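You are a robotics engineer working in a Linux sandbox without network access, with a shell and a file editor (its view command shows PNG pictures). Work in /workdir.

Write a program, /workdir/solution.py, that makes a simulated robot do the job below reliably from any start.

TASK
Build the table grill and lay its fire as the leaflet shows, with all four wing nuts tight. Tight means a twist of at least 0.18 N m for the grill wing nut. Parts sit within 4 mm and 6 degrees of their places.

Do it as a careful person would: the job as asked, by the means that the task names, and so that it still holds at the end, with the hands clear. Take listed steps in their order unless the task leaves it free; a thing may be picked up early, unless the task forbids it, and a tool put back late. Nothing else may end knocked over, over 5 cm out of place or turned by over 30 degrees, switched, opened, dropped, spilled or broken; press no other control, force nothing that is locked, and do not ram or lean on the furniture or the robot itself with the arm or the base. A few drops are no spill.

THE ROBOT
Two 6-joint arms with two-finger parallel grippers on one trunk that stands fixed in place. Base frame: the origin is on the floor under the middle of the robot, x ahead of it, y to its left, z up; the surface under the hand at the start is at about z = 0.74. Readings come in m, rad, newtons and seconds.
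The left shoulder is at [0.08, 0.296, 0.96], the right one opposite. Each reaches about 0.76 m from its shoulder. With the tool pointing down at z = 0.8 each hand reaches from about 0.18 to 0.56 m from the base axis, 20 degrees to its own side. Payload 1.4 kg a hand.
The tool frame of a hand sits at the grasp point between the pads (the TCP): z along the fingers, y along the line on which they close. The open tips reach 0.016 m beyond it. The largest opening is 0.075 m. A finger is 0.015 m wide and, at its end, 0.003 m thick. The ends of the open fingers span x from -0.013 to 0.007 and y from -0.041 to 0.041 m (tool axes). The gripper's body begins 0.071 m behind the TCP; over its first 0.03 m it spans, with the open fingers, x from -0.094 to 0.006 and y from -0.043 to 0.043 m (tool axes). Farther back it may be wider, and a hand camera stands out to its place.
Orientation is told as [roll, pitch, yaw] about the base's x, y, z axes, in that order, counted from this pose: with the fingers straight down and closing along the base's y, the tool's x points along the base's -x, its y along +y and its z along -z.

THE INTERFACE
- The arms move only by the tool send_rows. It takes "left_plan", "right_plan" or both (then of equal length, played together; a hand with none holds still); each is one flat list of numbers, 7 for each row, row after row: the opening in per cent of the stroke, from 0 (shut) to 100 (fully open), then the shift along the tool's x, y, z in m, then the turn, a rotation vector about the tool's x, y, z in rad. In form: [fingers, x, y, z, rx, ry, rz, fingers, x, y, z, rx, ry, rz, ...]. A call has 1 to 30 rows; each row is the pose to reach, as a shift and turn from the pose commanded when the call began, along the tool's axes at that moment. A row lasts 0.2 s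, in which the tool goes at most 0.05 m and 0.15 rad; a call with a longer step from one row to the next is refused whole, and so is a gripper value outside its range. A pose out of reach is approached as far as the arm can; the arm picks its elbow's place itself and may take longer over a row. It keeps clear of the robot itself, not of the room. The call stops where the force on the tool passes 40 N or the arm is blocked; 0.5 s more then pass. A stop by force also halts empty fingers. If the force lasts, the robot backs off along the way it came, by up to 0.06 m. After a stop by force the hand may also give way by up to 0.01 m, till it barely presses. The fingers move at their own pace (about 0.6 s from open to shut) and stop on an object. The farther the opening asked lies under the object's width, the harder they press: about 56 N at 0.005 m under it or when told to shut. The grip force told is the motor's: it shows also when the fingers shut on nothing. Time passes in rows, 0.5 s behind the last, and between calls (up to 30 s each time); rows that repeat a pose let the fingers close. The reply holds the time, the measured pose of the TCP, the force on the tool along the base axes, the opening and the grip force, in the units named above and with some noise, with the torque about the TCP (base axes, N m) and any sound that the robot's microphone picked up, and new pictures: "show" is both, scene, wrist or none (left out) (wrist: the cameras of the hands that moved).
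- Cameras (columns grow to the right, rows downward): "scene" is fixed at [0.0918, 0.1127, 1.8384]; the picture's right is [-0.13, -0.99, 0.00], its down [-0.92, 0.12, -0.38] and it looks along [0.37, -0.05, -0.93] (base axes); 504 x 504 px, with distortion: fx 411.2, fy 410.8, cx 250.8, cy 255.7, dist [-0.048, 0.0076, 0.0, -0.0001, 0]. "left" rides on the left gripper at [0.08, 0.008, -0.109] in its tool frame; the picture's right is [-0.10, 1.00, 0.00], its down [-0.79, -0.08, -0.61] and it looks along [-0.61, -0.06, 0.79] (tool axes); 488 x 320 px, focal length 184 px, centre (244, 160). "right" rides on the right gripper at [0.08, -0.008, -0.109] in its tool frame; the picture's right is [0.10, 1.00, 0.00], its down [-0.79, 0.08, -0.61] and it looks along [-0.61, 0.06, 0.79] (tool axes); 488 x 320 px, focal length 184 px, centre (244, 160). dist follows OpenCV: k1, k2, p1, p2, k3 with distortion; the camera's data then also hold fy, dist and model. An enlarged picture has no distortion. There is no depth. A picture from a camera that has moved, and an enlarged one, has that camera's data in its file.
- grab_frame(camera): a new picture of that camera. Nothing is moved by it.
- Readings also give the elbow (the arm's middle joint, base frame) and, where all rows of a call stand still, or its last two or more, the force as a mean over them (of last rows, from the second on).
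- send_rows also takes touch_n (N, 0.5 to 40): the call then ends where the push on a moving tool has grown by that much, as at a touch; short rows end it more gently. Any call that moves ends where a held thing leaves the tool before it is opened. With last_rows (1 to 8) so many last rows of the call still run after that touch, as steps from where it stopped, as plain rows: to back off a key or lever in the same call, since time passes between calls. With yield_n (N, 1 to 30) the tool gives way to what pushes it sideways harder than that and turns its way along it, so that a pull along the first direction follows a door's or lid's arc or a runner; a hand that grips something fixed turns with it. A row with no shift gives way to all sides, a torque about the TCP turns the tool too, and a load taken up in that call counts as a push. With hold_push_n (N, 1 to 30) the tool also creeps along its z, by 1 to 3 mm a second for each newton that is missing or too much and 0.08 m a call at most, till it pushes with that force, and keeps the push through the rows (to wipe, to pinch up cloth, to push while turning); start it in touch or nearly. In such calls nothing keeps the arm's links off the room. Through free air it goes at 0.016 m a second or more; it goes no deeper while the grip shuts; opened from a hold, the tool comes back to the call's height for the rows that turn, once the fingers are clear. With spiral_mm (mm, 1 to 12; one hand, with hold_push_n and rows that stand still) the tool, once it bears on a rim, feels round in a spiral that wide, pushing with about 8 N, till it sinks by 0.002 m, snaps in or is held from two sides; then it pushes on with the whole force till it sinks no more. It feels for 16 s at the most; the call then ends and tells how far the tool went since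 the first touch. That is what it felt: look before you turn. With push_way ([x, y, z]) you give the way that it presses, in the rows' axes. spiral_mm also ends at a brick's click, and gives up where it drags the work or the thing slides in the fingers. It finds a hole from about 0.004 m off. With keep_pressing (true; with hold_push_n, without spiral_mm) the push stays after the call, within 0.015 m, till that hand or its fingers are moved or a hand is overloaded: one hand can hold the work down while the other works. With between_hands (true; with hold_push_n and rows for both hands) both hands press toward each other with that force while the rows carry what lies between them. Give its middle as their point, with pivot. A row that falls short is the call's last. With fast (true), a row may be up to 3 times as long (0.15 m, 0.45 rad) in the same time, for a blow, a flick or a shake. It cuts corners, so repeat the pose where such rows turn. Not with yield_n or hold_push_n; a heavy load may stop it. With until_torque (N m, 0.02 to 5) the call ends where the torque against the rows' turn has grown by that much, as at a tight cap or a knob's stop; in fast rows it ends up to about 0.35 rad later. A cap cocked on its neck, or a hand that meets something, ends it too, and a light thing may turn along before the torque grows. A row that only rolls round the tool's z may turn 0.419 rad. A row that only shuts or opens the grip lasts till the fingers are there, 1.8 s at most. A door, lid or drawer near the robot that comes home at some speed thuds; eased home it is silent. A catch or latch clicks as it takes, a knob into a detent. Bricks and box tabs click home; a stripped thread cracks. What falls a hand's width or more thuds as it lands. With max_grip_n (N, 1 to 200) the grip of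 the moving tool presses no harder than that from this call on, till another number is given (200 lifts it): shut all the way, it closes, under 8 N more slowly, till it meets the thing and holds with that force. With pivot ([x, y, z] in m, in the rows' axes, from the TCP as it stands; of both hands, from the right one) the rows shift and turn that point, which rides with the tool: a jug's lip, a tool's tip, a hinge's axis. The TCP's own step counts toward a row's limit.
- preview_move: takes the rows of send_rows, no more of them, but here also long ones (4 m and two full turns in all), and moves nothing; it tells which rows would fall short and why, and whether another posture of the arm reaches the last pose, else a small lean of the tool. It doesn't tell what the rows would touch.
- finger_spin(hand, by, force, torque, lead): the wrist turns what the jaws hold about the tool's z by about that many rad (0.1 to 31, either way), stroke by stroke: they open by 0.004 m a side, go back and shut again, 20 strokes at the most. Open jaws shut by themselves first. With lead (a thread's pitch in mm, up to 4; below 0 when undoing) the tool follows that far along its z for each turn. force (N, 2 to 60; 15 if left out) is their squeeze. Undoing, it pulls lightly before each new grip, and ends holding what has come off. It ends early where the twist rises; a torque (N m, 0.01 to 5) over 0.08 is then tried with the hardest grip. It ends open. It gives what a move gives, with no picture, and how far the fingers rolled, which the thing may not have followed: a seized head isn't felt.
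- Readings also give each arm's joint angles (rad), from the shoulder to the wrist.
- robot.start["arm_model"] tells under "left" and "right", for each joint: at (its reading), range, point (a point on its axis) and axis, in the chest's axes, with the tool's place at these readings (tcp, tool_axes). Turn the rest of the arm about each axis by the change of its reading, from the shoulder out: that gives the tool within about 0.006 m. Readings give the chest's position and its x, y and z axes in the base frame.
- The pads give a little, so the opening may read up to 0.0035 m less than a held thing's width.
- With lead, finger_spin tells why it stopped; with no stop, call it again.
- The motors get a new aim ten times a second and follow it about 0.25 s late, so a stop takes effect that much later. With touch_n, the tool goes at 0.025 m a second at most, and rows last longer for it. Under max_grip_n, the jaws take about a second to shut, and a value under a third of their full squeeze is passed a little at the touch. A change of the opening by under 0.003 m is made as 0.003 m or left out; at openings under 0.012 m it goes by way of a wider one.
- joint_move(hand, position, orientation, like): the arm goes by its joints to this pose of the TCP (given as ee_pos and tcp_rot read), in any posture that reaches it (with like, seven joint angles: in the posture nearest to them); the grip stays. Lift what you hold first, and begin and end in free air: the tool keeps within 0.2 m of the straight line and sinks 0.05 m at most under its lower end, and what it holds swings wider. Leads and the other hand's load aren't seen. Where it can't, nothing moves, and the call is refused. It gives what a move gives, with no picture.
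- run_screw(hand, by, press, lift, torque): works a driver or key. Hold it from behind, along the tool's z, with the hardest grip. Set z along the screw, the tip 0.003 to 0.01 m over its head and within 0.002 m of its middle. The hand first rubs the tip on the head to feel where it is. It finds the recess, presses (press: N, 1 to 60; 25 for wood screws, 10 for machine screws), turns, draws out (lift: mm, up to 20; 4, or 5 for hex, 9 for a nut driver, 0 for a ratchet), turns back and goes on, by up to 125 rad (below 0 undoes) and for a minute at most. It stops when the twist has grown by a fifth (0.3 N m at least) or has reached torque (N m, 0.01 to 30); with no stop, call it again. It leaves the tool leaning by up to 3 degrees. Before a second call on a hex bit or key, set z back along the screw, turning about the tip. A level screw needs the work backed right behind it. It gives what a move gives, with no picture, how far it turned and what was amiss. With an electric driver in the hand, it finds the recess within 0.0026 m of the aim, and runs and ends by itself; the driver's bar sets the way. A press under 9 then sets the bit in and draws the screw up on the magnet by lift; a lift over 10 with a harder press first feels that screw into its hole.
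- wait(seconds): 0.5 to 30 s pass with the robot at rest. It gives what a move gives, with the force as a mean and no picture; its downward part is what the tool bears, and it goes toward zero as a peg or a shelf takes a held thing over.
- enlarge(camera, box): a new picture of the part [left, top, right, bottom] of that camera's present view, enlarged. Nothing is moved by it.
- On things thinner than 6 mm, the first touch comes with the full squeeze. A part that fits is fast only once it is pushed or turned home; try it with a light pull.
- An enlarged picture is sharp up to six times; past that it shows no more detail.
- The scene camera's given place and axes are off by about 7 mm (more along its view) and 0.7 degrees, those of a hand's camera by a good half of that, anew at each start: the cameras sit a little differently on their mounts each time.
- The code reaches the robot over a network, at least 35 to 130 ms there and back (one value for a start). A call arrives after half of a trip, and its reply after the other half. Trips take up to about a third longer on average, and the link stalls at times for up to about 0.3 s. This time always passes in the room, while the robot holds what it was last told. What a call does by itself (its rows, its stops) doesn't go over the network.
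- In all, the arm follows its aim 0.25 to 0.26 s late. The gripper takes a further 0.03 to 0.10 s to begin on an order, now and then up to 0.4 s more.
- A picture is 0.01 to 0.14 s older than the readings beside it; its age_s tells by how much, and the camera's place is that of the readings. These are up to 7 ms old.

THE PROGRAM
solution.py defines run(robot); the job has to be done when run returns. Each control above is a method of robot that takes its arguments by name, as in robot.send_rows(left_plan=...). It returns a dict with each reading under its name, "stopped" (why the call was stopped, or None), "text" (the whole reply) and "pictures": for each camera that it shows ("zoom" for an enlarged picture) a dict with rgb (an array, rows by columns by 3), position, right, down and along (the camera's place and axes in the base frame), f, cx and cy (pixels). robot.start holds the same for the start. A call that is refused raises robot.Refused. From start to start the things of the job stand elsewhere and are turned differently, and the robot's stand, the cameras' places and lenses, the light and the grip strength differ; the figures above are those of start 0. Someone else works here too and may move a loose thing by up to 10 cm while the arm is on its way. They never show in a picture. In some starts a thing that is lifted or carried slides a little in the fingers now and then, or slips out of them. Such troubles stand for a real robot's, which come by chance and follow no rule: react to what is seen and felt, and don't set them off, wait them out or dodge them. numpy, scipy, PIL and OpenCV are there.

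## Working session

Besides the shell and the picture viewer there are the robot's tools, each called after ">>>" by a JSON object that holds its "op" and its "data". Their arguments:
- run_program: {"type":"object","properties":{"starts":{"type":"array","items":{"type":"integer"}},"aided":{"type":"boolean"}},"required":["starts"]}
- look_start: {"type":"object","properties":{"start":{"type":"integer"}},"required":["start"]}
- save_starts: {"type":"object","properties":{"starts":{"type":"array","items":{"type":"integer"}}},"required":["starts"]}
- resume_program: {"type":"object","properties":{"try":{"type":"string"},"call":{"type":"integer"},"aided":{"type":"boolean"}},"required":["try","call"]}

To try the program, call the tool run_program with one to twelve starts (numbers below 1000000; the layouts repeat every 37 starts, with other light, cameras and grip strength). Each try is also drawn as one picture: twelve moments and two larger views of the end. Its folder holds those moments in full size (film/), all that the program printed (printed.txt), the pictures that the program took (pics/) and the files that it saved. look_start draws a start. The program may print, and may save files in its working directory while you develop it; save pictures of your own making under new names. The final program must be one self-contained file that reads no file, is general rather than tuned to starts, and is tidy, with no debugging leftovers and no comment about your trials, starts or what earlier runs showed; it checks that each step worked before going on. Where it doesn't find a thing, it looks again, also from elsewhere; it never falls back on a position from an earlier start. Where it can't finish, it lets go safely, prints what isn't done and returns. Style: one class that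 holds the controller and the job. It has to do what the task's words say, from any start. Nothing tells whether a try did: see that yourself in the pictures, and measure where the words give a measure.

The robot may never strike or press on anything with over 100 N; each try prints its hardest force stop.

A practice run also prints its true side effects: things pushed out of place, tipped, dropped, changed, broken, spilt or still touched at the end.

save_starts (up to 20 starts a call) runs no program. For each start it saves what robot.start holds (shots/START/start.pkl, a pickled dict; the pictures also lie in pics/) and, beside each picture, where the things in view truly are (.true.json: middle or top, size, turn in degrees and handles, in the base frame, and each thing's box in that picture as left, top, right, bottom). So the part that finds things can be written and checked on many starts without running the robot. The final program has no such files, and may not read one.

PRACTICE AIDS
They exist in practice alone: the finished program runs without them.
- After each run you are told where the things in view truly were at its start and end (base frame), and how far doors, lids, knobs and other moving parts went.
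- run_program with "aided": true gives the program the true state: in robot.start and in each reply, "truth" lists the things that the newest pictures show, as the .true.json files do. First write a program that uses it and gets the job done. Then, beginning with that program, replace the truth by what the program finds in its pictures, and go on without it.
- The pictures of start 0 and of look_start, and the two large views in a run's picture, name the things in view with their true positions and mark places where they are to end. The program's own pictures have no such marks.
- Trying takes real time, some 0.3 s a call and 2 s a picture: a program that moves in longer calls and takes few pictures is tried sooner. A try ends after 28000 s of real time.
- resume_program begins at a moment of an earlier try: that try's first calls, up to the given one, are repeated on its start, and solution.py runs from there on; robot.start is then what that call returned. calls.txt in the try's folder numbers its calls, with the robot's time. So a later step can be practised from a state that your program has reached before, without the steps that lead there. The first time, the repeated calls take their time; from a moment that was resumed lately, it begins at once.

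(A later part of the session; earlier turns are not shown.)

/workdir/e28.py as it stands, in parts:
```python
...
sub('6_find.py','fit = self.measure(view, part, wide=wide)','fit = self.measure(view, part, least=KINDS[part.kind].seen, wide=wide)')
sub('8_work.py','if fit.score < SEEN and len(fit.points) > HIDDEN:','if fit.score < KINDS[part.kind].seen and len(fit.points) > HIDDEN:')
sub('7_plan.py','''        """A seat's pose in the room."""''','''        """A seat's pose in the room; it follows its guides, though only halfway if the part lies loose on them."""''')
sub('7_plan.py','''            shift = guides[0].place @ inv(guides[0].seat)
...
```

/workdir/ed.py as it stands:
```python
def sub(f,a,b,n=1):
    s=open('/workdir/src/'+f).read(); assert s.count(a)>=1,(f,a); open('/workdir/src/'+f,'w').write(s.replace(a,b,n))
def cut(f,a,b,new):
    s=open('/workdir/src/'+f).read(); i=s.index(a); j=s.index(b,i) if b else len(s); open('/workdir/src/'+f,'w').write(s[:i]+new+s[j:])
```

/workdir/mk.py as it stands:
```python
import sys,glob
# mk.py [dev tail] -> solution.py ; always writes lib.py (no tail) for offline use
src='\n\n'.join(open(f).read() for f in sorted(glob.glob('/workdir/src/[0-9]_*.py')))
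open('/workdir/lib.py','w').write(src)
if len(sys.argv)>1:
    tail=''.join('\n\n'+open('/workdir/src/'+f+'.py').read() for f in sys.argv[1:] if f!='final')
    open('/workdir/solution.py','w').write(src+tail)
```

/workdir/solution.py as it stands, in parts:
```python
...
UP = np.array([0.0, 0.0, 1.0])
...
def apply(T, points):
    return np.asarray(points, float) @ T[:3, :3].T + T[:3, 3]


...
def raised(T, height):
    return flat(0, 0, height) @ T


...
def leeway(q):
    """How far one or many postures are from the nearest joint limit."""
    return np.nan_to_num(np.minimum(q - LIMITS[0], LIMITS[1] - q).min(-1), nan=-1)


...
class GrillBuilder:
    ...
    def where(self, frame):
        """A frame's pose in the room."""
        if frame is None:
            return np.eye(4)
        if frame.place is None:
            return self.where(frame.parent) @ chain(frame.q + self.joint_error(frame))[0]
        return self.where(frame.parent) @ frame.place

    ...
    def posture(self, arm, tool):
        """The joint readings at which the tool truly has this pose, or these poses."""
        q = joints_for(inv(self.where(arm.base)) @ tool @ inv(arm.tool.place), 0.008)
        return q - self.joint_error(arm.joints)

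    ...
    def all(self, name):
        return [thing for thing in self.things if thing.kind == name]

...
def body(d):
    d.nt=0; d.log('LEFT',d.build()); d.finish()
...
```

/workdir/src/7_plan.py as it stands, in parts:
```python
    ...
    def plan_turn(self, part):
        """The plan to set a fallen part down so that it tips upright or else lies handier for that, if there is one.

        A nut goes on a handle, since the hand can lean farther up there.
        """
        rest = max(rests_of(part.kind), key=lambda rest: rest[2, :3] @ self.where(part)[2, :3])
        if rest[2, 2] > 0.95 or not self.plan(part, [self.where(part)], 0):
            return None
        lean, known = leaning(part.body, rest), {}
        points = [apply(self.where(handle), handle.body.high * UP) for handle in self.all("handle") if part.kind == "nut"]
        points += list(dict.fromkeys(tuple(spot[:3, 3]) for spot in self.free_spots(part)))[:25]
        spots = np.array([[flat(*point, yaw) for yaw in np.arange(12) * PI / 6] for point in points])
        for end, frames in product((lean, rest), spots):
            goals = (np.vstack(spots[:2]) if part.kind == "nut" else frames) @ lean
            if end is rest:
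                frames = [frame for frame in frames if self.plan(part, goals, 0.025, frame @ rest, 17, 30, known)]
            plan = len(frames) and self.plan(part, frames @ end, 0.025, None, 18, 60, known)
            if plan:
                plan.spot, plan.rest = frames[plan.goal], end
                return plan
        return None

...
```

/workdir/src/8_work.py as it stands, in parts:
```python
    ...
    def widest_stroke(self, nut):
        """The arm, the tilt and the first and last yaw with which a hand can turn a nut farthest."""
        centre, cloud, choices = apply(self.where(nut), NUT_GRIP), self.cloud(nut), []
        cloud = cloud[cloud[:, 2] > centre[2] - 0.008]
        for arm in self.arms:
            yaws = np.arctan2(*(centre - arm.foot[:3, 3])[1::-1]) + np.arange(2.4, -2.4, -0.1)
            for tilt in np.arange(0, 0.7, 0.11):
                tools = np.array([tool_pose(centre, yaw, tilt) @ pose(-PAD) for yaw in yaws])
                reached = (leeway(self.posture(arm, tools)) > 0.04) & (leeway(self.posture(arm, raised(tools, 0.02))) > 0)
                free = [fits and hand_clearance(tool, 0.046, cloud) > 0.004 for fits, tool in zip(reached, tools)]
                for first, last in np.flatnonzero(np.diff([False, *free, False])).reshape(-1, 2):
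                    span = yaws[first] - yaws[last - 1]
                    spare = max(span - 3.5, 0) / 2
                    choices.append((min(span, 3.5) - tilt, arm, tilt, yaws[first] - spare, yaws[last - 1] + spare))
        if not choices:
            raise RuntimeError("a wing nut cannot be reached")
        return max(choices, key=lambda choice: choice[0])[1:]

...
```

```bash
cd /workdir && cat > e31.py <<'EOF'
from ed import *
sub('7_plan.py', '''        points = [apply(self.where(handle), handle.body.high * UP) for handle in self.all("handle") if part.kind == "nut"]
''', '''        handles = self.all("handle") if part.kind == "nut" else []
        points = [apply(self.where(handle), handle.body.high * UP) for handle in handles]
''')
sub('8_work.py', '''                reached = (leeway(self.posture(arm, tools)) > 0.04) & (leeway(self.posture(arm, raised(tools, 0.02))) > 0)
''', '''                low, high = [leeway(self.posture(arm, raised(tools, lift))) for lift in (0, 0.02)]
                reached = (low > 0.04) & (high > 0)
''')
EOF
python3 e31.py; awk 'length>120{print FILENAME": "FNR": "length}' src/[1-8]_*.py; python3 mk.py dev_base dev_show dev_x8; cp solution.py /tmp/solution_061.py; rm -rf /tmp/src_bak_061; cp -r src /tmp/src_bak_061; python3 -c "import solution"; cat S.sh; df -h /workdir | tail -1; du -sh runs
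```

```text
#!/bin/bash
for r in runs/$1_*; do echo -n "${r#runs/} "; grep -h LEFT $r/log.txt | cut -d' ' -f3- | tr '\n' ' '; grep "stroke.*True" $r/log.txt | sed -E 's/.*sum ([0-9.]+).* T ([0-9.]+) h ([-0-9.]+).*/\1:\2:\3/' | tr '\n' ' '; grep RESULT $r/log.txt | tail -1 | sed -E 's/.*RESULT//; s/  */ /g'| tr '\n' ' '; grep -h "set_in failed" $r/log.txt | sed -E "s/.*\('the //; s/'\)//; s/does not go //" | sort | uniq -c | tr -s ' \n' ' '; echo; done
/dev/vda        252G   17G   65G  21% /
16G	runs
```

>>> {"op": "run_program", "data": {"starts": [42,43,45,54,64,53,56,57,58,59,61,38]}}

```text
start 42: the program ran to its end; ended at 1878 s after 1653 calls; force stops 0; side effects: none; picture: runs/061_start42/film.png
truly, at the start (base frame, m): grill foot plate middle [0.331, 0.032, 0.752], turned 91.0 degrees; ash pan middle [0.26, 0.323, 0.748], turned -91.0 degrees; grill leg middle [0.485, 0.181, 0.789], turned -90.0 degrees; grill leg middle [0.485, 0.137, 0.789], turned -90.0 degrees; grill leg middle [0.485, 0.093, 0.789], turned -90.0 degrees; grill leg middle [0.485, 0.049, 0.789], turned -90.0 degrees; fire bowl middle [0.491, 0.354, 0.762], turned 107.0 degrees; grill handle middle [0.184, 0.093, 0.747], turned 9.0 degrees; grill handle middle [0.194, -0.103, 0.747], turned -18.0 degrees; charcoal grate middle [0.604, -0.309, 0.747], turned -162.0 degrees; charcoal log middle [0.228, -0.289, 0.754], turned -149.0 degrees; charcoal log middle [0.514, -0.181, 0.754], turned -23.0 degrees; charcoal log middle [0.277, -0.427, 0.754], turned -144.0 degrees; wood-wool firelighter middle [0.342, -0.458, 0.755], turned -150.0 degrees; wood-wool firelighter middle [0.448, -0.152, 0.755], turned 179.0 degrees; cooking rack middle [0.363, -0.248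, 0.759], turned -82.0 degrees
truly, at the end (base frame, m): grill foot plate middle [0.331, 0.032, 0.752], turned 91.0 degrees; ash pan middle [0.331, 0.032, 0.754], turned 91.0 degrees; grill leg middle [0.384, 0.133, 0.791], turned -1.0 degrees; grill leg middle [0.278, -0.069, 0.791], turned -1.0 degrees; grill leg middle [0.388, -0.067, 0.791], turned -91.0 degrees; grill leg middle [0.274, 0.131, 0.791], turned -1.0 degrees; fire bowl middle [0.331, 0.031, 0.788], turned -89.0 degrees; grill handle middle [0.333, -0.068, 0.818], turned 91.0 degrees; grill handle middle [0.329, 0.131, 0.818], turned -89.0 degrees; charcoal grate middle [0.331, 0.031, 0.776], turned 91.0 degrees; charcoal log middle [0.333, -0.021, 0.788], turned -89.0 degrees; charcoal log middle [0.331, 0.032, 0.788], turned 92.0 degrees; charcoal log middle [0.329, 0.084, 0.788], turned -88.0 degrees; wood-wool firelighter middle [0.332, 0.057, 0.789], turned 8.0 degrees; wood-wool firelighter middle [0.332, 0.007, 0.789], turned -22.0 degrees; cooking rack middle [0.33, 0.029, 0.825], turned -89.0 degrees
Trouble: the pan slipped out of the fingers
Trouble: the nut does not follow the fingers
Trouble: the nut does not follow the fingers
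Trouble: the rack slipped out of the fingers

start 43: the program ran to its end; ended at 797 s after 952 calls; force stops 0; side effects: none; picture: runs/061_start43/film.png
truly, at the start (base frame, m): grill foot plate middle [0.509, 0.073, 0.752], turned -89.0 degrees; ash pan middle [0.483, 0.395, 0.748], turned -172.0 degrees; grill leg middle [0.635, 0.231, 0.789], turned -90.0 degrees; grill leg middle [0.635, 0.187, 0.789], turned -90.0 degrees; grill leg middle [0.635, 0.143, 0.789], turned -90.0 degrees; grill leg middle [0.635, 0.099, 0.789], turned -90.0 degrees; fire bowl middle [0.714, 0.438, 0.762], turned 20.0 degrees; grill handle middle [0.413, 0.226, 0.747], turned -89.0 degrees; grill handle middle [0.374, 0.04, 0.747], turned 0.0 degrees; charcoal grate middle [0.596, -0.209, 0.747], turned 86.0 degrees; charcoal log middle [0.361, -0.347, 0.754], turned -94.0 degrees; charcoal log middle [0.669, -0.333, 0.754], turned 112.0 degrees; charcoal log middle [0.339, -0.252, 0.754], turned -31.0 degrees; wood-wool firelighter middle [0.521, -0.364, 0.755], turned -179.0 degrees; wood-wool firelighter middle [0.327, -0.016, 0.755], turned 34.0 degrees; cooking rack middle [0.458, -0.202, 0.759], turned -97.0 degrees
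truly, at the end (base frame, m): grill foot plate middle [0.509, 0.073, 0.752], turned -89.0 degrees; ash pan middle [0.509, 0.074, 0.754], turned 91.0 degrees; grill leg middle [0.565, -0.027, 0.791], turned -179.0 degrees; grill leg middle [0.563, 0.173, 0.791], turned 1.0 degrees; grill leg middle [0.607, 0.083, 0.748], turned -87.0 degrees; grill leg middle [0.455, -0.028, 0.791], turned -179.0 degrees; fire bowl middle [0.714, 0.438, 0.762], turned 20.0 degrees; grill handle middle [0.331, -0.064, 0.747], turned -120.0 degrees; grill handle middle [0.374, 0.04, 0.747], turned 0.0 degrees; charcoal grate middle [0.596, -0.209, 0.747], turned 86.0 degrees; charcoal log middle [0.361, -0.347, 0.754], turned -94.0 degrees; charcoal log middle [0.669, -0.333, 0.754], turned 112.0 degrees; charcoal log middle [0.339, -0.252, 0.754], turned -31.0 degrees; wood-wool firelighter middle [0.521, -0.364, 0.755], turned -179.0 degrees; wood-wool firelighter middle [0.327, -0.016, 0.755], turned 34.0 degrees; cooking rack middle [0.458, -0.202, 0.759], turned -97.0 degrees
Trouble: the pan slipped out of the fingers
Trouble: the leg slipped out of the fingers
Trouble: the leg does not follow the fingers
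Trouble: the leg does not follow the fingers
Trouble: no grip brings the leg to its place
Trouble: the leg does not follow the fingers
Trouble: the leg does not follow the fingers
TimeoutError: too many troubles

start 45: the program ran to its end; ended at 3421 s after 3349 calls; force stops 1, the hardest at 40 N; side effects: none; picture: runs/061_start45/film.png
truly, at the start (base frame, m): grill foot plate middle [0.491, 0.065, 0.752], turned -98.0 degrees; ash pan middle [0.378, 0.516, 0.748], turned -111.0 degrees; grill leg middle [0.635, 0.181, 0.789], turned -90.0 degrees; grill leg middle [0.635, 0.137, 0.789], turned -90.0 degrees; grill leg middle [0.635, 0.093, 0.789], turned -90.0 degrees; grill leg middle [0.635, 0.049, 0.789], turned -90.0 degrees; fire bowl middle [0.547, 0.343, 0.762], turned -94.0 degrees; grill handle middle [0.326, -0.107, 0.747], turned 9.0 degrees; grill handle middle [0.464, -0.118, 0.747], turned 94.0 degrees; charcoal grate middle [0.657, -0.25, 0.747], turned -117.0 degrees; charcoal log middle [0.335, -0.415, 0.754], turned 76.0 degrees; charcoal log middle [0.578, -0.393, 0.754], turned -43.0 degrees; charcoal log middle [0.411, -0.411, 0.754], turned -172.0 degrees; wood-wool firelighter middle [0.321, -0.31, 0.755], turned 145.0 degrees; wood-wool firelighter middle [0.496, -0.368, 0.755], turned 125.0 degrees; cooking rack middle [0.418, -0.252, 0.759], turned 92.0 degrees
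truly, at the end (base frame, m): grill foot plate middle [0.491, 0.065, 0.752], turned -98.0 degrees; ash pan middle [0.492, 0.065, 0.754], turned -98.0 degrees; grill leg middle [0.533, -0.041, 0.791], turned -97.0 degrees; grill leg middle [0.559, 0.156, 0.791], turned -8.0 degrees; grill leg middle [0.45, 0.171, 0.791], turned -10.0 degrees; grill leg middle [0.424, -0.027, 0.791], turned -100.0 degrees; fire bowl middle [0.492, 0.065, 0.788], turned -98.0 degrees; grill handle middle [0.478, -0.034, 0.818], turned 83.0 degrees; grill handle middle [0.505, 0.164, 0.818], turned -98.0 degrees; charcoal grate middle [0.491, 0.064, 0.776], turned 82.0 degrees; charcoal log middle [0.493, 0.063, 0.788], turned -98.0 degrees; charcoal log middle [0.483, 0.011, 0.788], turned -98.0 degrees; charcoal log middle [0.498, 0.116, 0.788], turned -98.0 degrees; wood-wool firelighter middle [0.486, 0.036, 0.789], turned 128.0 degrees; wood-wool firelighter middle [0.495, 0.089, 0.789], turned 172.0 degrees; cooking rack middle [0.492, 0.064, 0.825], turned 82.0 degrees
Trouble: the handle does not go in
Trouble: the handle slipped out of the fingers
Trouble: the left hand does not get into place
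Trouble: the log slipped out of the fingers
Trouble: the shield slipped out of the fingers
Trouble: the shield is not where it was
Trouble: the shield is not found
TimeoutError: too many troubles

start 54: the program ran to its end; ended at 2113 s after 1892 calls; force stops 0; side effects: none; picture: runs/061_start54/film.png
truly, at the start (base frame, m): grill foot plate middle [0.493, 0.18, 0.752], turned -96.0 degrees; ash pan middle [0.465, 0.609, 0.748], turned -82.0 degrees; grill leg middle [0.635, 0.331, 0.789], turned -90.0 degrees; grill leg middle [0.635, 0.287, 0.789], turned -90.0 degrees; grill leg middle [0.635, 0.243, 0.789], turned -90.0 degrees; grill leg middle [0.635, 0.199, 0.789], turned -90.0 degrees; fire bowl middle [0.753, 0.56, 0.762], turned 51.0 degrees; grill handle middle [0.418, 0.359, 0.747], turned -112.0 degrees; grill handle middle [0.347, 0.166, 0.747], turned -24.0 degrees; charcoal grate middle [0.79, -0.172, 0.747], turned -80.0 degrees; charcoal log middle [0.5, -0.353, 0.754], turned 32.0 degrees; charcoal log middle [0.42, -0.199, 0.754], turned -26.0 degrees; charcoal log middle [0.521, -0.207, 0.754], turned -174.0 degrees; wood-wool firelighter middle [0.498, -0.275, 0.755], turned 8.0 degrees; wood-wool firelighter middle [0.35, 0.067, 0.755], turned 180.0 degrees; cooking rack middle [0.527, -0.057, 0.759], turned 73.0 degrees
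truly, at the end (base frame, m): grill foot plate middle [0.493, 0.181, 0.752], turned -96.0 degrees; ash pan middle [0.492, 0.181, 0.754], turned 84.0 degrees; grill leg middle [0.538, 0.075, 0.791], turned -7.0 degrees; grill leg middle [0.448, 0.286, 0.791], turned -6.0 degrees; grill leg middle [0.558, 0.274, 0.791], turned -97.0 degrees; grill leg middle [0.429, 0.087, 0.791], turned 172.0 degrees; fire bowl middle [0.494, 0.181, 0.788], turned -96.0 degrees; grill handle middle [0.504, 0.28, 0.818], turned -96.0 degrees; grill handle middle [0.483, 0.082, 0.818], turned 84.0 degrees; charcoal grate middle [0.494, 0.181, 0.776], turned 84.0 degrees; charcoal log middle [0.488, 0.129, 0.788], turned 84.0 degrees; charcoal log middle [0.494, 0.181, 0.788], turned -96.0 degrees; charcoal log middle [0.498, 0.234, 0.788], turned 84.0 degrees; wood-wool firelighter middle [0.497, 0.207, 0.789], turned 82.0 degrees; wood-wool firelighter middle [0.49, 0.156, 0.789], turned -164.0 degrees; cooking rack middle [0.495, 0.181, 0.825], turned 84.0 degrees
Trouble: the shield slipped out of the fingers
Trouble: max() iterable argument is empty
Trouble: max() iterable argument is empty
Trouble: max() iterable argument is empty
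Trouble: max() iterable argument is empty
Trouble: max() iterable argument is empty
Trouble: max() iterable argument is empty
TimeoutError: too many troubles

start 64: the program ran to its end; ended at 3132 s after 2815 calls; force stops 0; side effects: none; picture: runs/061_start64/film.png
truly, at the start (base frame, m): grill foot plate middle [0.451, -0.037, 0.752], turned -93.0 degrees; ash pan middle [0.352, 0.395, 0.748], turned 105.0 degrees; grill leg middle [0.585, 0.131, 0.789], turned -90.0 degrees; grill leg middle [0.585, 0.087, 0.789], turned -90.0 degrees; grill leg middle [0.585, 0.043, 0.789], turned -90.0 degrees; grill leg middle [0.585, -0.001, 0.789], turned -90.0 degrees; fire bowl middle [0.543, 0.258, 0.762], turned -1.0 degrees; grill handle middle [0.471, 0.146, 0.747], turned -87.0 degrees; grill handle middle [0.285, -0.167, 0.747], turned -12.0 degrees; charcoal grate middle [0.536, -0.282, 0.747], turned -92.0 degrees; charcoal log middle [0.446, -0.51, 0.754], turned -75.0 degrees; charcoal log middle [0.583, -0.507, 0.754], turned 159.0 degrees; charcoal log middle [0.666, -0.368, 0.754], turned 3.0 degrees; wood-wool firelighter middle [0.655, -0.099, 0.755], turned -76.0 degrees; wood-wool firelighter middle [0.298, -0.481, 0.755], turned 18.0 degrees; cooking rack middle [0.418, -0.278, 0.759], turned -91.0 degrees
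truly, at the end (base frame, m): grill foot plate middle [0.451, -0.037, 0.752], turned -93.0 degrees; ash pan middle [0.449, -0.036, 0.754], turned -93.0 degrees; grill leg middle [0.401, 0.066, 0.791], turned 85.0 degrees; grill leg middle [0.39, -0.133, 0.791], turned -5.0 degrees; grill leg middle [0.5, -0.139, 0.791], turned -5.0 degrees; fire bowl middle [0.451, -0.036, 0.788], turned -93.0 degrees; grill handle middle [0.456, 0.063, 0.818], turned -93.0 degrees; grill handle middle [0.446, -0.136, 0.818], turned -93.0 degrees; charcoal grate middle [0.452, -0.035, 0.776], turned -93.0 degrees; charcoal log middle [0.454, 0.018, 0.788], turned 87.0 degrees; charcoal log middle [0.452, -0.035, 0.788], turned -92.0 degrees; charcoal log middle [0.448, -0.088, 0.788], turned 87.0 degrees; wood-wool firelighter middle [0.612, -0.159, 0.749], turned 180.0 degrees; wood-wool firelighter middle [0.453, -0.01, 0.789], turned 172.0 degrees; cooking rack middle [0.418, -0.278, 0.759], turned -91.0 degrees; wind shield middle [0.583, -0.105, 0.783], turned -90.0 degrees
Trouble: the bowl is not where it was
Trouble: the lighter does not follow the fingers
Trouble: the lighter is not where it was
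Trouble: the lighter is not where it was
Trouble: the lighter is not where it was
Trouble: the right hand does not get into place
Trouble: the lighter is not where it was
TimeoutError: too many troubles

start 53: the program ran to its end; ended at 2104 s after 1991 calls; force stops 0; side effects: none; picture: runs/061_start53/film.png
truly, at the start (base frame, m): grill foot plate middle [0.431, 0.071, 0.752], turned -86.0 degrees; ash pan middle [0.385, 0.446, 0.748], turned -112.0 degrees; grill leg middle [0.585, 0.231, 0.789], turned -90.0 degrees; grill leg middle [0.585, 0.187, 0.789], turned -90.0 degrees; grill leg middle [0.585, 0.143, 0.789], turned -90.0 degrees; grill leg middle [0.585, 0.099, 0.789], turned -90.0 degrees; fire bowl middle [0.637, 0.445, 0.762], turned -167.0 degrees; grill handle middle [0.295, 0.27, 0.747], turned 171.0 degrees; grill handle middle [0.281, -0.014, 0.747], turned 12.0 degrees; charcoal grate middle [0.674, -0.275, 0.747], turned -11.0 degrees; charcoal log middle [0.534, -0.164, 0.754], turned 18.0 degrees; charcoal log middle [0.647, -0.379, 0.754], turned -158.0 degrees; charcoal log middle [0.485, -0.363, 0.754], turned -168.0 degrees; wood-wool firelighter middle [0.387, -0.287, 0.755], turned -124.0 degrees; wood-wool firelighter middle [0.282, -0.222, 0.755], turned -43.0 degrees; cooking rack middle [0.412, -0.154, 0.759], turned 96.0 degrees
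truly, at the end (base frame, m): grill foot plate middle [0.431, 0.071, 0.752], turned -86.0 degrees; ash pan middle [0.432, 0.07, 0.754], turned 94.0 degrees; grill leg middle [0.493, -0.025, 0.791], turned -85.0 degrees; grill leg middle [0.383, -0.032, 0.791], turned -86.0 degrees; grill leg middle [0.479, 0.175, 0.791], turned -176.0 degrees; grill leg middle [0.37, 0.167, 0.791], turned -86.0 degrees; fire bowl middle [0.505, 0.337, 0.768], turned 102.0 degrees; grill handle middle [0.295, 0.27, 0.747], turned 171.0 degrees; grill handle middle [0.281, -0.014, 0.747], turned 12.0 degrees; charcoal grate middle [0.674, -0.275, 0.747], turned -11.0 degrees; charcoal log middle [0.534, -0.164, 0.754], turned 18.0 degrees; charcoal log middle [0.647, -0.379, 0.754], turned -158.0 degrees; charcoal log middle [0.485, -0.363, 0.754], turned -168.0 degrees; wood-wool firelighter middle [0.387, -0.287, 0.755], turned -124.0 degrees; wood-wool firelighter middle [0.282, -0.222, 0.755], turned -43.0 degrees; cooking rack middle [0.412, -0.154, 0.759], turned 96.0 degrees
Trouble: the pan slipped out of the fingers
Trouble: the fingers missed the bowl
Trouble: the bowl slipped out of the fingers
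Trouble: the bowl is not where it was
Trouble: the bowl is not found
Trouble: the bowl is not where it was
Trouble: the bowl is not found
TimeoutError: too many troubles

start 56: the program ran to its end; ended at 1610 s after 1484 calls; force stops 0; side effects: none; picture: runs/061_start56/film.png
truly, at the start (base frame, m): grill foot plate middle [0.371, 0.175, 0.752], turned -82.0 degrees; ash pan middle [0.341, 0.527, 0.748], turned -156.0 degrees; grill leg middle [0.535, 0.281, 0.789], turned -90.0 degrees; grill leg middle [0.535, 0.237, 0.789], turned -90.0 degrees; grill leg middle [0.535, 0.193, 0.789], turned -90.0 degrees; grill leg middle [0.535, 0.149, 0.789], turned -90.0 degrees; fire bowl middle [0.576, 0.504, 0.762], turned 102.0 degrees; grill handle middle [0.248, 0.205, 0.747], turned 4.0 degrees; grill handle middle [0.225, -0.101, 0.747], turned 165.0 degrees; charcoal grate middle [0.605, -0.167, 0.747], turned -176.0 degrees; charcoal log middle [0.435, -0.421, 0.754], turned -131.0 degrees; charcoal log middle [0.288, -0.307, 0.754], turned -72.0 degrees; charcoal log middle [0.54, -0.315, 0.754], turned -35.0 degrees; wood-wool firelighter middle [0.321, -0.141, 0.755], turned 178.0 degrees; wood-wool firelighter middle [0.507, -0.056, 0.755], turned -157.0 degrees; cooking rack middle [0.421, -0.068, 0.759], turned -84.0 degrees
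truly, at the end (base frame, m): grill foot plate middle [0.371, 0.175, 0.752], turned -82.0 degrees; ash pan middle [0.371, 0.175, 0.754], turned 98.0 degrees; grill leg middle [0.44, 0.084, 0.791], turned -174.0 degrees; grill leg middle [0.331, 0.069, 0.791], turned -174.0 degrees; grill leg middle [0.303, 0.267, 0.791], turned -174.0 degrees; fire bowl middle [0.371, 0.176, 0.788], turned -82.0 degrees; grill handle middle [0.357, 0.274, 0.818], turned 98.0 degrees; grill handle middle [0.385, 0.076, 0.818], turned 98.0 degrees; charcoal grate middle [0.372, 0.175, 0.776], turned -82.0 degrees; charcoal log middle [0.364, 0.227, 0.788], turned 98.0 degrees; charcoal log middle [0.373, 0.175, 0.788], turned 98.0 degrees; charcoal log middle [0.38, 0.122, 0.788], turned -82.0 degrees; wood-wool firelighter middle [0.368, 0.201, 0.789], turned 89.0 degrees; wood-wool firelighter middle [0.375, 0.148, 0.789], turned 144.0 degrees; cooking rack middle [0.371, 0.177, 0.825], turned -82.0 degrees; wind shield middle [0.422, 0.184, 0.828], turned 98.0 degrees
Trouble: the log is not where it was

start 57: the program ran to its end; ended at 1797 s after 1755 calls; force stops 0; side effects: none; picture: runs/061_start57/film.png
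truly, at the start (base frame, m): grill foot plate middle [0.402, -0.041, 0.752], turned -87.0 degrees; ash pan middle [0.243, 0.335, 0.748], turned -90.0 degrees; grill leg middle [0.535, 0.131, 0.789], turned -90.0 degrees; grill leg middle [0.535, 0.087, 0.789], turned -90.0 degrees; grill leg middle [0.535, 0.043, 0.789], turned -90.0 degrees; grill leg middle [0.535, -0.001, 0.789], turned -90.0 degrees; fire bowl middle [0.578, 0.374, 0.762], turned 65.0 degrees; grill handle middle [0.308, 0.143, 0.747], turned 90.0 degrees; grill handle middle [0.236, 0.013, 0.747], turned -142.0 degrees; charcoal grate middle [0.507, -0.287, 0.747], turned -93.0 degrees; charcoal log middle [0.556, -0.444, 0.754], turned -167.0 degrees; charcoal log middle [0.356, -0.405, 0.754], turned -13.0 degrees; charcoal log middle [0.651, -0.346, 0.754], turned 105.0 degrees; wood-wool firelighter middle [0.396, -0.523, 0.755], turned -68.0 degrees; wood-wool firelighter middle [0.6, -0.277, 0.755], turned -1.0 degrees; cooking rack middle [0.264, -0.267, 0.759], turned 94.0 degrees
truly, at the end (base frame, m): grill foot plate middle [0.402, -0.041, 0.752], turned -87.0 degrees; ash pan middle [0.402, -0.041, 0.754], turned 93.0 degrees; grill leg middle [0.462, -0.138, 0.791], turned -179.0 degrees; grill leg middle [0.353, -0.144, 0.791], turned 1.0 degrees; grill leg middle [0.452, 0.061, 0.791], turned 91.0 degrees; grill leg middle [0.342, 0.056, 0.791], turned -179.0 degrees; fire bowl middle [0.402, -0.042, 0.788], turned -87.0 degrees; grill handle middle [0.408, -0.141, 0.818], turned -86.0 degrees; grill handle middle [0.396, 0.058, 0.818], turned -87.0 degrees; charcoal grate middle [0.402, -0.042, 0.776], turned -87.0 degrees; charcoal log middle [0.402, -0.041, 0.788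], turned -87.0 degrees; charcoal log middle [0.399, 0.013, 0.788], turned 94.0 degrees; charcoal log middle [0.404, -0.097, 0.788], turned -88.0 degrees; wood-wool firelighter middle [0.4, -0.015, 0.789], turned 1.0 degrees; wood-wool firelighter middle [0.404, -0.069, 0.789], turned 52.0 degrees; cooking rack middle [0.402, -0.044, 0.825], turned -87.0 degrees
Trouble: the bowl is not where it was
Trouble: the lighter does not go home

start 58: the program ran to its end; ended at 2336 s after 2534 calls; force stops 0; side effects: none; picture: runs/061_start58/film.png
truly, at the start (base frame, m): grill foot plate middle [0.427, 0.122, 0.752], turned -90.0 degrees; ash pan middle [0.364, 0.507, 0.748], turned -111.0 degrees; grill leg middle [0.585, 0.281, 0.789], turned -90.0 degrees; grill leg middle [0.585, 0.237, 0.789], turned -90.0 degrees; grill leg middle [0.585, 0.193, 0.789], turned -90.0 degrees; grill leg middle [0.585, 0.149, 0.789], turned -90.0 degrees; fire bowl middle [0.571, 0.539, 0.762], turned 177.0 degrees; grill handle middle [0.501, 0.342, 0.747], turned -174.0 degrees; grill handle middle [0.313, -0.12, 0.747], turned 168.0 degrees; charcoal grate middle [0.651, -0.165, 0.747], turned -17.0 degrees; charcoal log middle [0.337, -0.382, 0.754], turned 124.0 degrees; charcoal log middle [0.438, -0.321, 0.754], turned -129.0 degrees; charcoal log middle [0.584, -0.28, 0.754], turned 172.0 degrees; wood-wool firelighter middle [0.291, -0.006, 0.755], turned 99.0 degrees; wood-wool firelighter middle [0.344, -0.298, 0.755], turned -115.0 degrees; cooking rack middle [0.427, -0.162, 0.759], turned -90.0 degrees
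truly, at the end (base frame, m): grill foot plate middle [0.427, 0.122, 0.752], turned -90.0 degrees; ash pan middle [0.427, 0.122, 0.754], turned 90.0 degrees; grill leg middle [0.371, 0.023, 0.791], turned -93.0 degrees; grill leg middle [0.481, 0.022, 0.791], turned -92.0 degrees; grill leg middle [0.373, 0.223, 0.791], turned -92.0 degrees; grill leg middle [0.483, 0.222, 0.791], turned -3.0 degrees; fire bowl middle [0.428, 0.121, 0.788], turned -90.0 degrees; grill handle middle [0.428, 0.221, 0.818], turned 89.0 degrees; grill handle middle [0.426, 0.022, 0.818], turned -90.0 degrees; charcoal grate middle [0.426, 0.123, 0.776], turned 90.0 degrees; charcoal log middle [0.427, 0.175, 0.788], turned -90.0 degrees; charcoal log middle [0.426, 0.07, 0.788], turned -90.0 degrees; charcoal log middle [0.427, 0.122, 0.788], turned 90.0 degrees; wood-wool firelighter middle [0.427, 0.148, 0.789], turned 47.0 degrees; wood-wool firelighter middle [0.426, 0.096, 0.789], turned 28.0 degrees; cooking rack middle [0.426, 0.12, 0.825], turned -90.0 degrees
Trouble: the bowl slipped out of the fingers
Trouble: the bowl does not go home

start 59: the program ran to its end; ended at 1915 s after 1872 calls; force stops 0; side effects: none; picture: runs/061_start59/film.png
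truly, at the start (base frame, m): grill foot plate middle [0.431, 0.11, 0.752], turned -88.0 degrees; ash pan middle [0.365, 0.531, 0.748], turned -86.0 degrees; grill leg middle [0.535, 0.281, 0.789], turned -90.0 degrees; grill leg middle [0.535, 0.237, 0.789], turned -90.0 degrees; grill leg middle [0.535, 0.193, 0.789], turned -90.0 degrees; grill leg middle [0.535, 0.149, 0.789], turned -90.0 degrees; fire bowl middle [0.52, 0.511, 0.762], turned -82.0 degrees; grill handle middle [0.256, 0.193, 0.747], turned -36.0 degrees; grill handle middle [0.28, 0.035, 0.747], turned -12.0 degrees; charcoal grate middle [0.541, -0.152, 0.747], turned 34.0 degrees; charcoal log middle [0.263, -0.239, 0.754], turned 65.0 degrees; charcoal log middle [0.453, -0.29, 0.754], turned 95.0 degrees; charcoal log middle [0.616, -0.308, 0.754], turned -118.0 degrees; wood-wool firelighter middle [0.223, 0.059, 0.755], turned 168.0 degrees; wood-wool firelighter middle [0.214, 0.009, 0.755], turned -29.0 degrees; cooking rack middle [0.374, -0.134, 0.759], turned -90.0 degrees
truly, at the end (base frame, m): grill foot plate middle [0.431, 0.11, 0.752], turned -88.0 degrees; ash pan middle [0.431, 0.109, 0.754], turned 92.0 degrees; grill leg middle [0.49, 0.012, 0.791], turned -180.0 degrees; grill leg middle [0.38, 0.008, 0.791], turned -180.0 degrees; grill leg middle [0.482, 0.212, 0.791], turned -180.0 degrees; grill leg middle [0.372, 0.208, 0.791], turned 90.0 degrees; fire bowl middle [0.432, 0.109, 0.788], turned -88.0 degrees; grill handle middle [0.428, 0.209, 0.818], turned -88.0 degrees; grill handle middle [0.434, 0.009, 0.818], turned 92.0 degrees; charcoal grate middle [0.432, 0.109, 0.776], turned -88.0 degrees; charcoal log middle [0.432, 0.108, 0.788], turned 92.0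 degrees; charcoal log middle [0.433, 0.057, 0.788], turned -88.0 degrees; charcoal log middle [0.428, 0.162, 0.788], turned 92.0 degrees; wood-wool firelighter middle [0.431, 0.137, 0.789], turned -32.0 degrees; wood-wool firelighter middle [0.433, 0.082, 0.789], turned -95.0 degrees; cooking rack middle [0.431, 0.11, 0.825], turned -88.0 degrees
Trouble: the log slipped out of the fingers

start 61: the program ran to its end; ended at 1708 s after 1626 calls; force stops 0; side effects: none; picture: runs/061_start61/film.png
truly, at the start (base frame, m): grill foot plate middle [0.37, 0.103, 0.752], turned -89.0 degrees; ash pan middle [0.295, 0.389, 0.748], turned -94.0 degrees; grill leg middle [0.535, 0.181, 0.789], turned -90.0 degrees; grill leg middle [0.535, 0.137, 0.789], turned -90.0 degrees; grill leg middle [0.535, 0.093, 0.789], turned -90.0 degrees; grill leg middle [0.535, 0.049, 0.789], turned -90.0 degrees; fire bowl middle [0.584, 0.444, 0.762], turned 141.0 degrees; grill handle middle [0.245, 0.066, 0.747], turned -3.0 degrees; grill handle middle [0.239, -0.091, 0.747], turned 23.0 degrees; charcoal grate middle [0.676, -0.394, 0.747], turned -174.0 degrees; charcoal log middle [0.584, -0.26, 0.754], turned 63.0 degrees; charcoal log middle [0.245, -0.265, 0.754], turned 122.0 degrees; charcoal log middle [0.54, -0.343, 0.754], turned 62.0 degrees; wood-wool firelighter middle [0.446, -0.448, 0.755], turned -114.0 degrees; wood-wool firelighter middle [0.457, -0.079, 0.755], turned -138.0 degrees; cooking rack middle [0.416, -0.232, 0.759], turned -70.0 degrees
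truly, at the end (base frame, m): grill foot plate middle [0.37, 0.103, 0.752], turned -89.0 degrees; ash pan middle [0.368, 0.104, 0.754], turned 91.0 degrees; grill leg middle [0.313, 0.202, 0.791], turned -91.0 degrees; grill leg middle [0.426, 0.004, 0.791], turned 179.0 degrees; grill leg middle [0.317, 0.002, 0.791], turned 90.0 degrees; grill leg middle [0.422, 0.204, 0.791], turned 92.0 degrees; fire bowl middle [0.37, 0.103, 0.788], turned -89.0 degrees; grill handle middle [0.368, 0.203, 0.818], turned 92.0 degrees; grill handle middle [0.372, 0.003, 0.818], turned 91.0 degrees; charcoal grate middle [0.372, 0.102, 0.776], turned -89.0 degrees; charcoal log middle [0.37, 0.102, 0.788], turned 91.0 degrees; charcoal log middle [0.368, 0.154, 0.788], turned 91.0 degrees; charcoal log middle [0.371, 0.05, 0.788], turned -89.0 degrees; wood-wool firelighter middle [0.372, 0.076, 0.789], turned 90.0 degrees; wood-wool firelighter middle [0.371, 0.127, 0.789], turned -70.0 degrees; cooking rack middle [0.371, 0.103, 0.825], turned 91.0 degrees
Trouble: the log does not sit in its place
Trouble: the log is not where it was

start 38: the program ran to its end; ended at 3128 s after 2947 calls; force stops 0; side effects: none; picture: runs/061_start38/film.png
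truly, at the start (base frame, m): grill foot plate middle [0.4, 0.121, 0.752], turned -93.0 degrees; ash pan middle [0.297, 0.546, 0.748], turned -108.0 degrees; grill leg middle [0.535, 0.281, 0.789], turned -90.0 degrees; grill leg middle [0.535, 0.237, 0.789], turned -90.0 degrees; grill leg middle [0.535, 0.193, 0.789], turned -90.0 degrees; grill leg middle [0.535, 0.149, 0.789], turned -90.0 degrees; fire bowl middle [0.529, 0.493, 0.762], turned 64.0 degrees; grill handle middle [0.273, 0.197, 0.747], turned -15.0 degrees; grill handle middle [0.237, 0.009, 0.747], turned -13.0 degrees; charcoal grate middle [0.524, -0.173, 0.747], turned 168.0 degrees; charcoal log middle [0.21, -0.299, 0.754], turned 27.0 degrees; charcoal log middle [0.293, -0.278, 0.754], turned 97.0 degrees; charcoal log middle [0.61, -0.303, 0.754], turned -61.0 degrees; wood-wool firelighter middle [0.267, -0.126, 0.755], turned -56.0 degrees; wood-wool firelighter middle [0.291, -0.003, 0.755], turned -77.0 degrees; cooking rack middle [0.356, -0.12, 0.759], turned -98.0 degrees
truly, at the end (base frame, m): grill foot plate middle [0.4, 0.121, 0.752], turned -93.0 degrees; ash pan middle [0.4, 0.122, 0.754], turned 87.0 degrees; grill leg middle [0.46, 0.218, 0.791], turned 178.0 degrees; grill leg middle [0.35, 0.224, 0.791], turned 175.0 degrees; grill leg middle [0.449, 0.019, 0.791], turned 85.0 degrees; grill leg middle [0.34, 0.025, 0.791], turned -4.0 degrees; fire bowl middle [0.4, 0.121, 0.788], turned -93.0 degrees; grill handle middle [0.395, 0.023, 0.818], turned 87.0 degrees; grill handle middle [0.405, 0.222, 0.818], turned 87.0 degrees; charcoal grate middle [0.401, 0.121, 0.776], turned -93.0 degrees; charcoal log middle [0.4, 0.122, 0.788], turned -93.0 degrees; charcoal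 log middle [0.403, 0.173, 0.788], turned -93.0 degrees; wood-wool firelighter middle [0.403, 0.146, 0.789], turned -82.0 degrees; wood-wool firelighter middle [0.399, 0.094, 0.789], turned -59.0 degrees; cooking rack middle [0.4, 0.122, 0.825], turned -93.0 degrees; wind shield middle [0.324, -0.053, 0.745], turned 29.0 degrees
Trouble: the right arm cannot reach its aim
Trouble: the left arm cannot reach its aim
Trouble: the shield is not where it was
Trouble: the shield is not where it was
Trouble: the shield is not found
Trouble: the shield is not found
Trouble: the shield is not found
TimeoutError: too many troubles
```

```bash
cd /workdir; ./S.sh 061; cat E.sh; cat src/dev_base.py; cat src/dev_x8.py src/dev_show.py
```

```text
061_start38   d.nt=0; d.log('LEFT',d.build()); d.finish() 37.7:0.43:-0.1 36.4:0.41:-0.1 38.8:0.41:0.0 37.6:0.46:-1.3  [ 0.5 0.7 -0. 1.3 -2.1 -3.6]   6 left arm cannot reach its aim 3 right arm cannot reach its aim 4 shield home 
061_start42 LEFT [] 36.5:0.45:0.8 37.1:0.39:1.0 36.7:0.42:0.5 36.7:0.47:1.2  [ 0.6 0.1 -0.2 4.5 -3.4 3.9]   1 pan slipped out of the fingers 
061_start43   d.nt=0; d.log('LEFT',d.build()); d.finish()  [ 0. -0. -0.5 -6.5 -0.5 3. ]   2 pan in 
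061_start45   d.nt=0; d.log('LEFT',d.build()); d.finish() 37.1:0.49:1.4 38.1:0.45:0.4 36.5:0.50:0.9 37.7:0.49:0.1  [1.3 0.7 0.2 1.3 4.7 1.5]   1 bowl home 3 handle in 1 shield slipped out of the fingers 
061_start53   d.nt=0; d.log('LEFT',d.build()); d.finish()  [ 0.2 -0.2 -0.3 1.9 -4.4 -6.1]   1 bowl slipped out of the fingers 1 pan slipped out of the fingers 
061_start54   d.nt=0; d.log('LEFT',d.build()); d.finish() 37.8:0.47:0.9 37.5:0.44:1.8 37.6:0.39:0.4 36.4:0.39:0.5  [-1.4 -1.6 -0.5 1.6 0.6 2.3]   1 bowl is caught over its place 
061_start56 LEFT [] 36.8:0.39:0.4 36.9:0.46:0.5 37.7:0.47:1.9 36.4:0.41:1.5  [-0.4 -1. -0. -0.1 -3.6 1.1]  
061_start57 LEFT [] 37.2:0.42:0.4 36.7:0.39:0.2 37.6:0.47:-0.1 36.8:0.44:0.5  [ 0.5 -0.2 -0.1 3.7 -0.5 -1.4]   3 lighter home 
061_start58 LEFT [] 36.5:0.42:1.1 36.4:0.49:-0.2 37.6:0.39:-0.2 36.6:0.44:1.2  [ 0.7 0.3 -0.2 -2.2 -1.5 2. ]   2 bowl home 1 bowl is caught over its place 1 pan in 2 shield in 
061_start59 LEFT [] 38.0:0.53:0.4 37.3:0.50:1.1 37.7:0.39:0.1 36.5:0.47:0.6  [ 0.4 1.3 -0.2 -1.6 -1.7 -2.6]  
061_start61 LEFT [] 37.6:0.40:0.2 36.8:0.39:0.9 37.6:0.43:-0.9 36.4:0.42:0.8  [ 0.1 -0.8 -0.2 5.7 2.4 0.7]   1 shield home 
061_start64   d.nt=0; d.log('LEFT',d.build()); d.finish() 37.2:0.41:0.2 37.6:0.39:1.4 37.5:0.42:0.7 36.6:0.41:0.3  [ 0. -1.4 0.6 0.4 1.1 -2.1]  
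#!/bin/bash
# E.sh RUN a b : events between calls
awk -v a=$2 -v b=$3 '$1+0>=a && $1+0<=b' runs/$1/log.txt | grep -E "${P:-TROUBLE|FORGET|ADOPT|DRAG|dragged|STOP|failed|LEFT|LETFALL|PLAN|RELAY|RESULT}" | sed -E "s/  */ /g; s/\[ /[/g; s/RuntimeError//; s/'//g; s/ [0-9]+s / /; s/([0-9]{2,})\.[0-9]? ?\]/\1]/g; s/([0-9]{2,})\.[0-9]? /\1 /g; s/yaws.*lean/L/; s/shift_on, //" | cut -c1-${W:-130} | head -${N:-30}
# ---- dev only
import pickle, time, signal, os, sys, traceback, json
np.set_printoptions(precision=1, suppress=True, linewidth=200)
class Tap:
    def __init__(s, robot): s.r=robot; s.start=robot.start; s.Refused=robot.Refused; s.n=0; s.t=0; s.f=open('calls.log','w'); s.last=robot.start; s.true={}
    def __getattr__(s, name):
        def f(**k):
            r=getattr(s.r,name)(**k); s.n+=1; s.t=r.get('time',s.t)
            tr=r.get('truth')
            if tr:
                tr=tr['things'] if isinstance(tr,dict) else tr
                for n in {t['name'] for t in tr}: s.true[n]=[t for t in tr if t['name']==n]
            if name!='enlarge':
                s.last=r
                extra={a:(len(b)//7 if a.endswith('plan') else b) for a,b in k.items() if a not in('position','orientation')}
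                keep=[l for l in r['text'].split('\n') if not l.startswith(('left_','right_','chest','time'))]
                h='left' if 'left_plan' in k or k.get('hand')=='left' else 'right'
                print(s.n,s.t,name,extra,r['stopped'],r[h+'_contact_force'],r[h+'_ft_torque'],r[h+'_grip_width'],r[h+'_grip_force'],keep,file=s.f,flush=True)
            return r
        return f
def overlay(view,fits,path):
    im=(255*(np.clip(view.rgb,0,255)/255.)**.7).astype(np.uint8)[...,::-1].copy()
    for f in fits:
        for p,w in zip(project(view,apply(f.T,f.points)),f.fits):
            cv2.circle(im,tuple((p*16).round().astype(int).tolist()),8,(0,255,0) if w>.3 else (255,0,255),-1,cv2.LINE_AA,4)
    cv2.imwrite(path,im,[cv2.IMWRITE_JPEG_QUALITY,88])
class Dev(GrillBuilder):
    def __init__(s, robot, resume=None):
        tap=Tap(robot); s.t0=time.time(); s.logf=open('log.txt','w'); os.makedirs('o',exist_ok=True); os.makedirs('ck',exist_ok=True)
        if resume:
            st,n,start=pickle.load(open(resume,'rb')); s.__dict__.update(st); tap.n=n; tap.start=start; s.robot=tap
            for t in s.things: t.body=KINDS[t.kind].body
            for a in s.arms: a.__dict__.setdefault('friction',FRICTION)
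            [s.__dict__.setdefault(k,[]) for k in('clues','tried','phantoms')]; s.clues=[c for c in s.clues if isinstance(c,tuple)]; s.prepared=1; s.__dict__.setdefault('drags',0); s.nt=0
            if not s.__dict__.get('sites'): s.sites=[s.where(t)[:2,3] for t in s.things if t.kind!='trunk']
            for f in s.frames:
                if hasattr(f,'kind'): f.body=KINDS[f.kind].body
            s.reply=robot.start
        else: super().__init__(tap)
    def log(s,*a): print('%d %.0fs'%(s.robot.n,s.robot.t),*a,file=s.logf,flush=True)
    def checkpoint(s,tag):
        st={k:v for k,v in s.__dict__.items() if k not in('robot','logf','t0','reply') and not callable(v)}
        fs=[f for f in s.frames if hasattr(f,'kind')]
        for t in fs: t.body=None
        pickle.dump((st,s.robot.n,s.robot.start),open(f'ck/{s.robot.n}.pkl','wb'))
        for t in fs: t.body=KINDS[t.kind].body
        s.log('== CHECKPOINT',tag,'real %.0f cpu %.0f'%(time.time()-s.t0,time.process_time()))
    def picture(s,*a,**k):
        v=super().picture(*a,**k); v.n=s.robot.n; v.shown=[]; return v
    def measure(s,view,frame,*a,**k):
        f=super().measure(view,frame,*a,**k); view.shown.append(f); overlay(view,view.shown,'o/%04d.jpg'%view.n)
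        s.log('   see',frame.name,'%.2f'%f.score,len(f.points),f.step*1000,'m%.1f'%norm(f.moved)); return f
    def send(s,arm,aims,**k):
        r=super().send(arm,aims,**k)
        if r and 'torque' not in r: s.log('   STOP',r)
        return r
    def anchor(s,arm):
        had=arm.aim is not None; T=s.where(arm.tool); n=s.robot.n; super().anchor(arm); m=(s.where(arm.tool)-T)[:3,3]*1000
        if n==s.robot.n: s.log('  ANCHOR refused')
        elif had and norm(m)>2: s.log('  anchor moved',m)
    def move(s,arm,tool,*a,**k):
        r=super().move(arm,tool,*a,**k)
        if 'force' in k: s.log('  forced',np.array(k['force']),'z %.1f'%(s.where(arm.tool)[2,3]*1000),'off',(s.where(arm.tool)-tool)[:3,3]*1000,'F',s.reply[arm.name+'_contact_force'],'w %.1f'%(arm.width*1000),s.reply[arm.name+'_grip_force'])
        return r
    def terr(s,part):
        def one(p):
            key={'plate':'foot plate','leg':'grill leg','nut':'wing nut','lighter':'firelighter'}.get(p.kind,p.kind)
            c=[t for n,l in s.robot.true.items() if n.endswith(key) for t in l]
            if not c: return None
            T=s.where(p); e=apply(T,(p.body.low+p.body.high)/2*(0,0,1)); t=min(c,key=lambda t:norm(np.array(t['centre'])-e))
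            return np.r_[(e-t['centre'])*1000,np.degrees(wrap(yaw_of(T)-np.radians(t['yaw']),KINDS[p.kind].period))],t['tilt']
        ref=[b for b in s.all('bowl') if b.seat is not None and b is not part]
        a,b=one(part),one(ref[0] if ref else s.plate)
        return '' if a is None or b is None else 'E'+str(a[0]-b[0])+'t%d'%a[1]
    def take(s,plan):
        show(s,plan); super().take(plan); s.log('  held',unstep(pose(-PAD)@plan.part.place@plan.hold@pose(PAD))*1000,'w%.1f'%(plan.arm.width*1000))
    def lower(s,plan,shift,*a):
        o=super().lower(plan,shift,*a); s.log('  lower',np.array(shift)*1000,'->',o*1000,'F%.0f'%s.reply[plan.arm.name+'_contact_force'][2],s.terr(plan.part)); return o
    def nudge(s,arm,tool,points,upward):
        m=lambda:(apply(s.where(arm.tool),points)-apply(tool,points)).mean(0)*1000
        a=m(); q=arm.joints.q; r=super().nudge(arm,tool,points,upward); s.log('   see nudge',a,'->',m(),(arm.joints.q-q)*1000); return r
    def leave(s,plan):
        super().leave(plan); s.log('RESULT',unstep(inv(plan.seat)@plan.part.place)*1000,s.terr(plan.part))
    def find_wings(s,arm,nut):
        super().find_wings(arm,nut); s.log('   see wings',(nut.place-nut.seat)[:3,3]*1000,'yaw %.0f'%np.degrees(wrap(yaw_of(s.where(nut)),PI)))
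    def stroke(s,arm,nut,tilt,first,last):
        w=arm.width; m=(apply(s.where(arm.tool),PAD)-apply(s.where(nut),NUT_GRIP))*1000; r=super().stroke(arm,nut,tilt,first,last)
        s.log('  stroke %s tilt %.1f %.2f>%.2f at %.2f sum %.1f w %.0f T %.2f h %.1f'%(arm.name[0],tilt,first,last,s.hand_yaw(arm,last),nut.turned,w*1000,s.reply[arm.name+'_ft_torque'][2],(nut.place-nut.seat)[2,3]*1000),m,r); return r
    def set_down(s,arm,spot,rest=np.eye(4)): s.log('RELAY to',spot[:3,3]*1000,'%.0f'%np.degrees(yaw_of(spot)),'up %.2f'%rest[2,2]); return super().set_down(arm,spot,rest)
    def adopt(s,view,name,place,rest,lodged):
        if s.robot.t>30: s.log('ADOPT',name,place[:3,3]*1000,'up %.2f'%place[2,2],'lodged'*int(lodged))
        return super().adopt(view,name,place,rest,lodged)
    def advance(s,name):
        try: r=super().advance(name)
        except Exception as e:
            s.log('TROUBLE',name,repr(e)[:200],[f.name for f in traceback.extract_tb(e.__traceback__)][2:])
            s.nt=getattr(s,'nt',0)+1
            if s.nt>getattr(s,'most',7): raise TimeoutError('too many troubles')
            raise
        s.checkpoint(('DONE ' if r else 'piece ')+name); return r
    def recover(s):
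        try: super().recover()
        except Exception as e:
            s.log('TROUBLE in recover',repr(e)[:200],[f.name for f in traceback.extract_tb(e.__traceback__)][2:]); raise
        s.checkpoint('recovered')
    def prepare(s):
        if getattr(s,'prepared',0): return
        super().prepare(); s.prepared=1; s.checkpoint('prepared %s'%s.missing())
    def set_in(s,plan):
        try: super().set_in(plan)
        except Exception as e: s.log('  set_in failed',repr(e)[:200]); raise
    def forget(s,t,m=True): m and s.log('FORGET',t.name,s.where(t)[:3,3]*1000); super().forget(t,m)
    def scan(s,spot,*a,**k): s.log('  scan',np.array(spot[:2])*1000); super().scan(spot,*a,**k)
    def sitting(s,arm,parts):
        r=super().sitting(arm,parts); s.log('  sitting',[(p.kind,round(p.score,2),p in r) for p in parts]); return r
    def drag(s,plan):
        a=s.where(plan.part); T=a@plan.take
        s.log('DRAG',plan.part.name,plan.arm.name,a[:2,3]*1000,'by',plan.shift[:2]*1000,'at',apply(plan.take,(0.0015,0,.016))*1000,'lean %.0f p %.0f'%(np.degrees(np.arccos(-T[2,2])),plan.press))
        old=list(s.things)
        try: super().drag(plan)
        finally: s.log('  dragged',[((s.where(p)-a)[:2,3]*1000,'%.0f'%np.degrees(wrap(yaw_of(p.place)-yaw_of(a),PI))) for p in s.loose(plan.part.kind) if p not in old])
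def dev_run(robot, body, limit, resume=None):
    def boom(*a): raise TimeoutError('watchdog')
    signal.signal(signal.SIGALRM,boom); signal.alarm(limit); cv2.setNumThreads(1)
    if robot.start.get('time',1)>0:
        import glob
        for f in sorted(glob.glob('/workdir/runs/*/log.txt'))[::-1][:60]:
            for l in open(f):
                w=l.split()
                if not resume and 'CHECKPOINT' in l and abs(float(w[1][:-1])-robot.start['time'])<1.6:
                    ck=os.path.dirname(f)+'/ck/%s.pkl'%w[0]; st=pickle.load(open(ck,'rb'))[0]
                    if all(norm((a.foot@chain(a.joints.q)[0])[:3,3]-robot.start[a.name+'_ee_pos'])<.004 for a in st['arms']): resume=ck
        print(resume); assert resume
    d=Dev(robot,resume)
    try: body(d)
    except Exception: d.log(traceback.format_exc()); print(traceback.format_exc()[-32:])
    d.checkpoint('end')
def body(d):
    d.nt=0; d.log('LEFT',d.build()); d.finish()
def run(robot): dev_run(robot,body,7200)
def show(d,plan):
    T=d.where(plan.part)@plan.take; U=(d.goal(plan.part.kind,plan.seat) if hasattr(plan,'seat') else getattr(plan,'spot',plan.part.place))@plan.hold
    d.log('PLAN',plan.part.name,plan.arm.name,'cost %.1f'%plan.cost,'seat',plan.seat[:2,3]*1000 if hasattr(plan,'seat') else 'table','pad',apply(plan.hold,PAD)*1000,'tilt %.0f'%np.degrees(np.arcsin(-T[2,0])),'yaws %.0f %.0f'%(np.degrees(yaw_of(T@DOWN)),np.degrees(yaw_of(U@DOWN))),'%.0f %.0f'%(plan.opening*1000,plan.release*1000),'lean %.2f'%rotvec(inv(plan.hold)@plan.take)[0],'from',d.where(plan.part)[:2,3]*1000)
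def off(d,plan,tag): d.log('  ',tag,d.offset(plan.arm,plan.seat)*1000,'F',d.robot.last[plan.arm.name+'_contact_force'])
```

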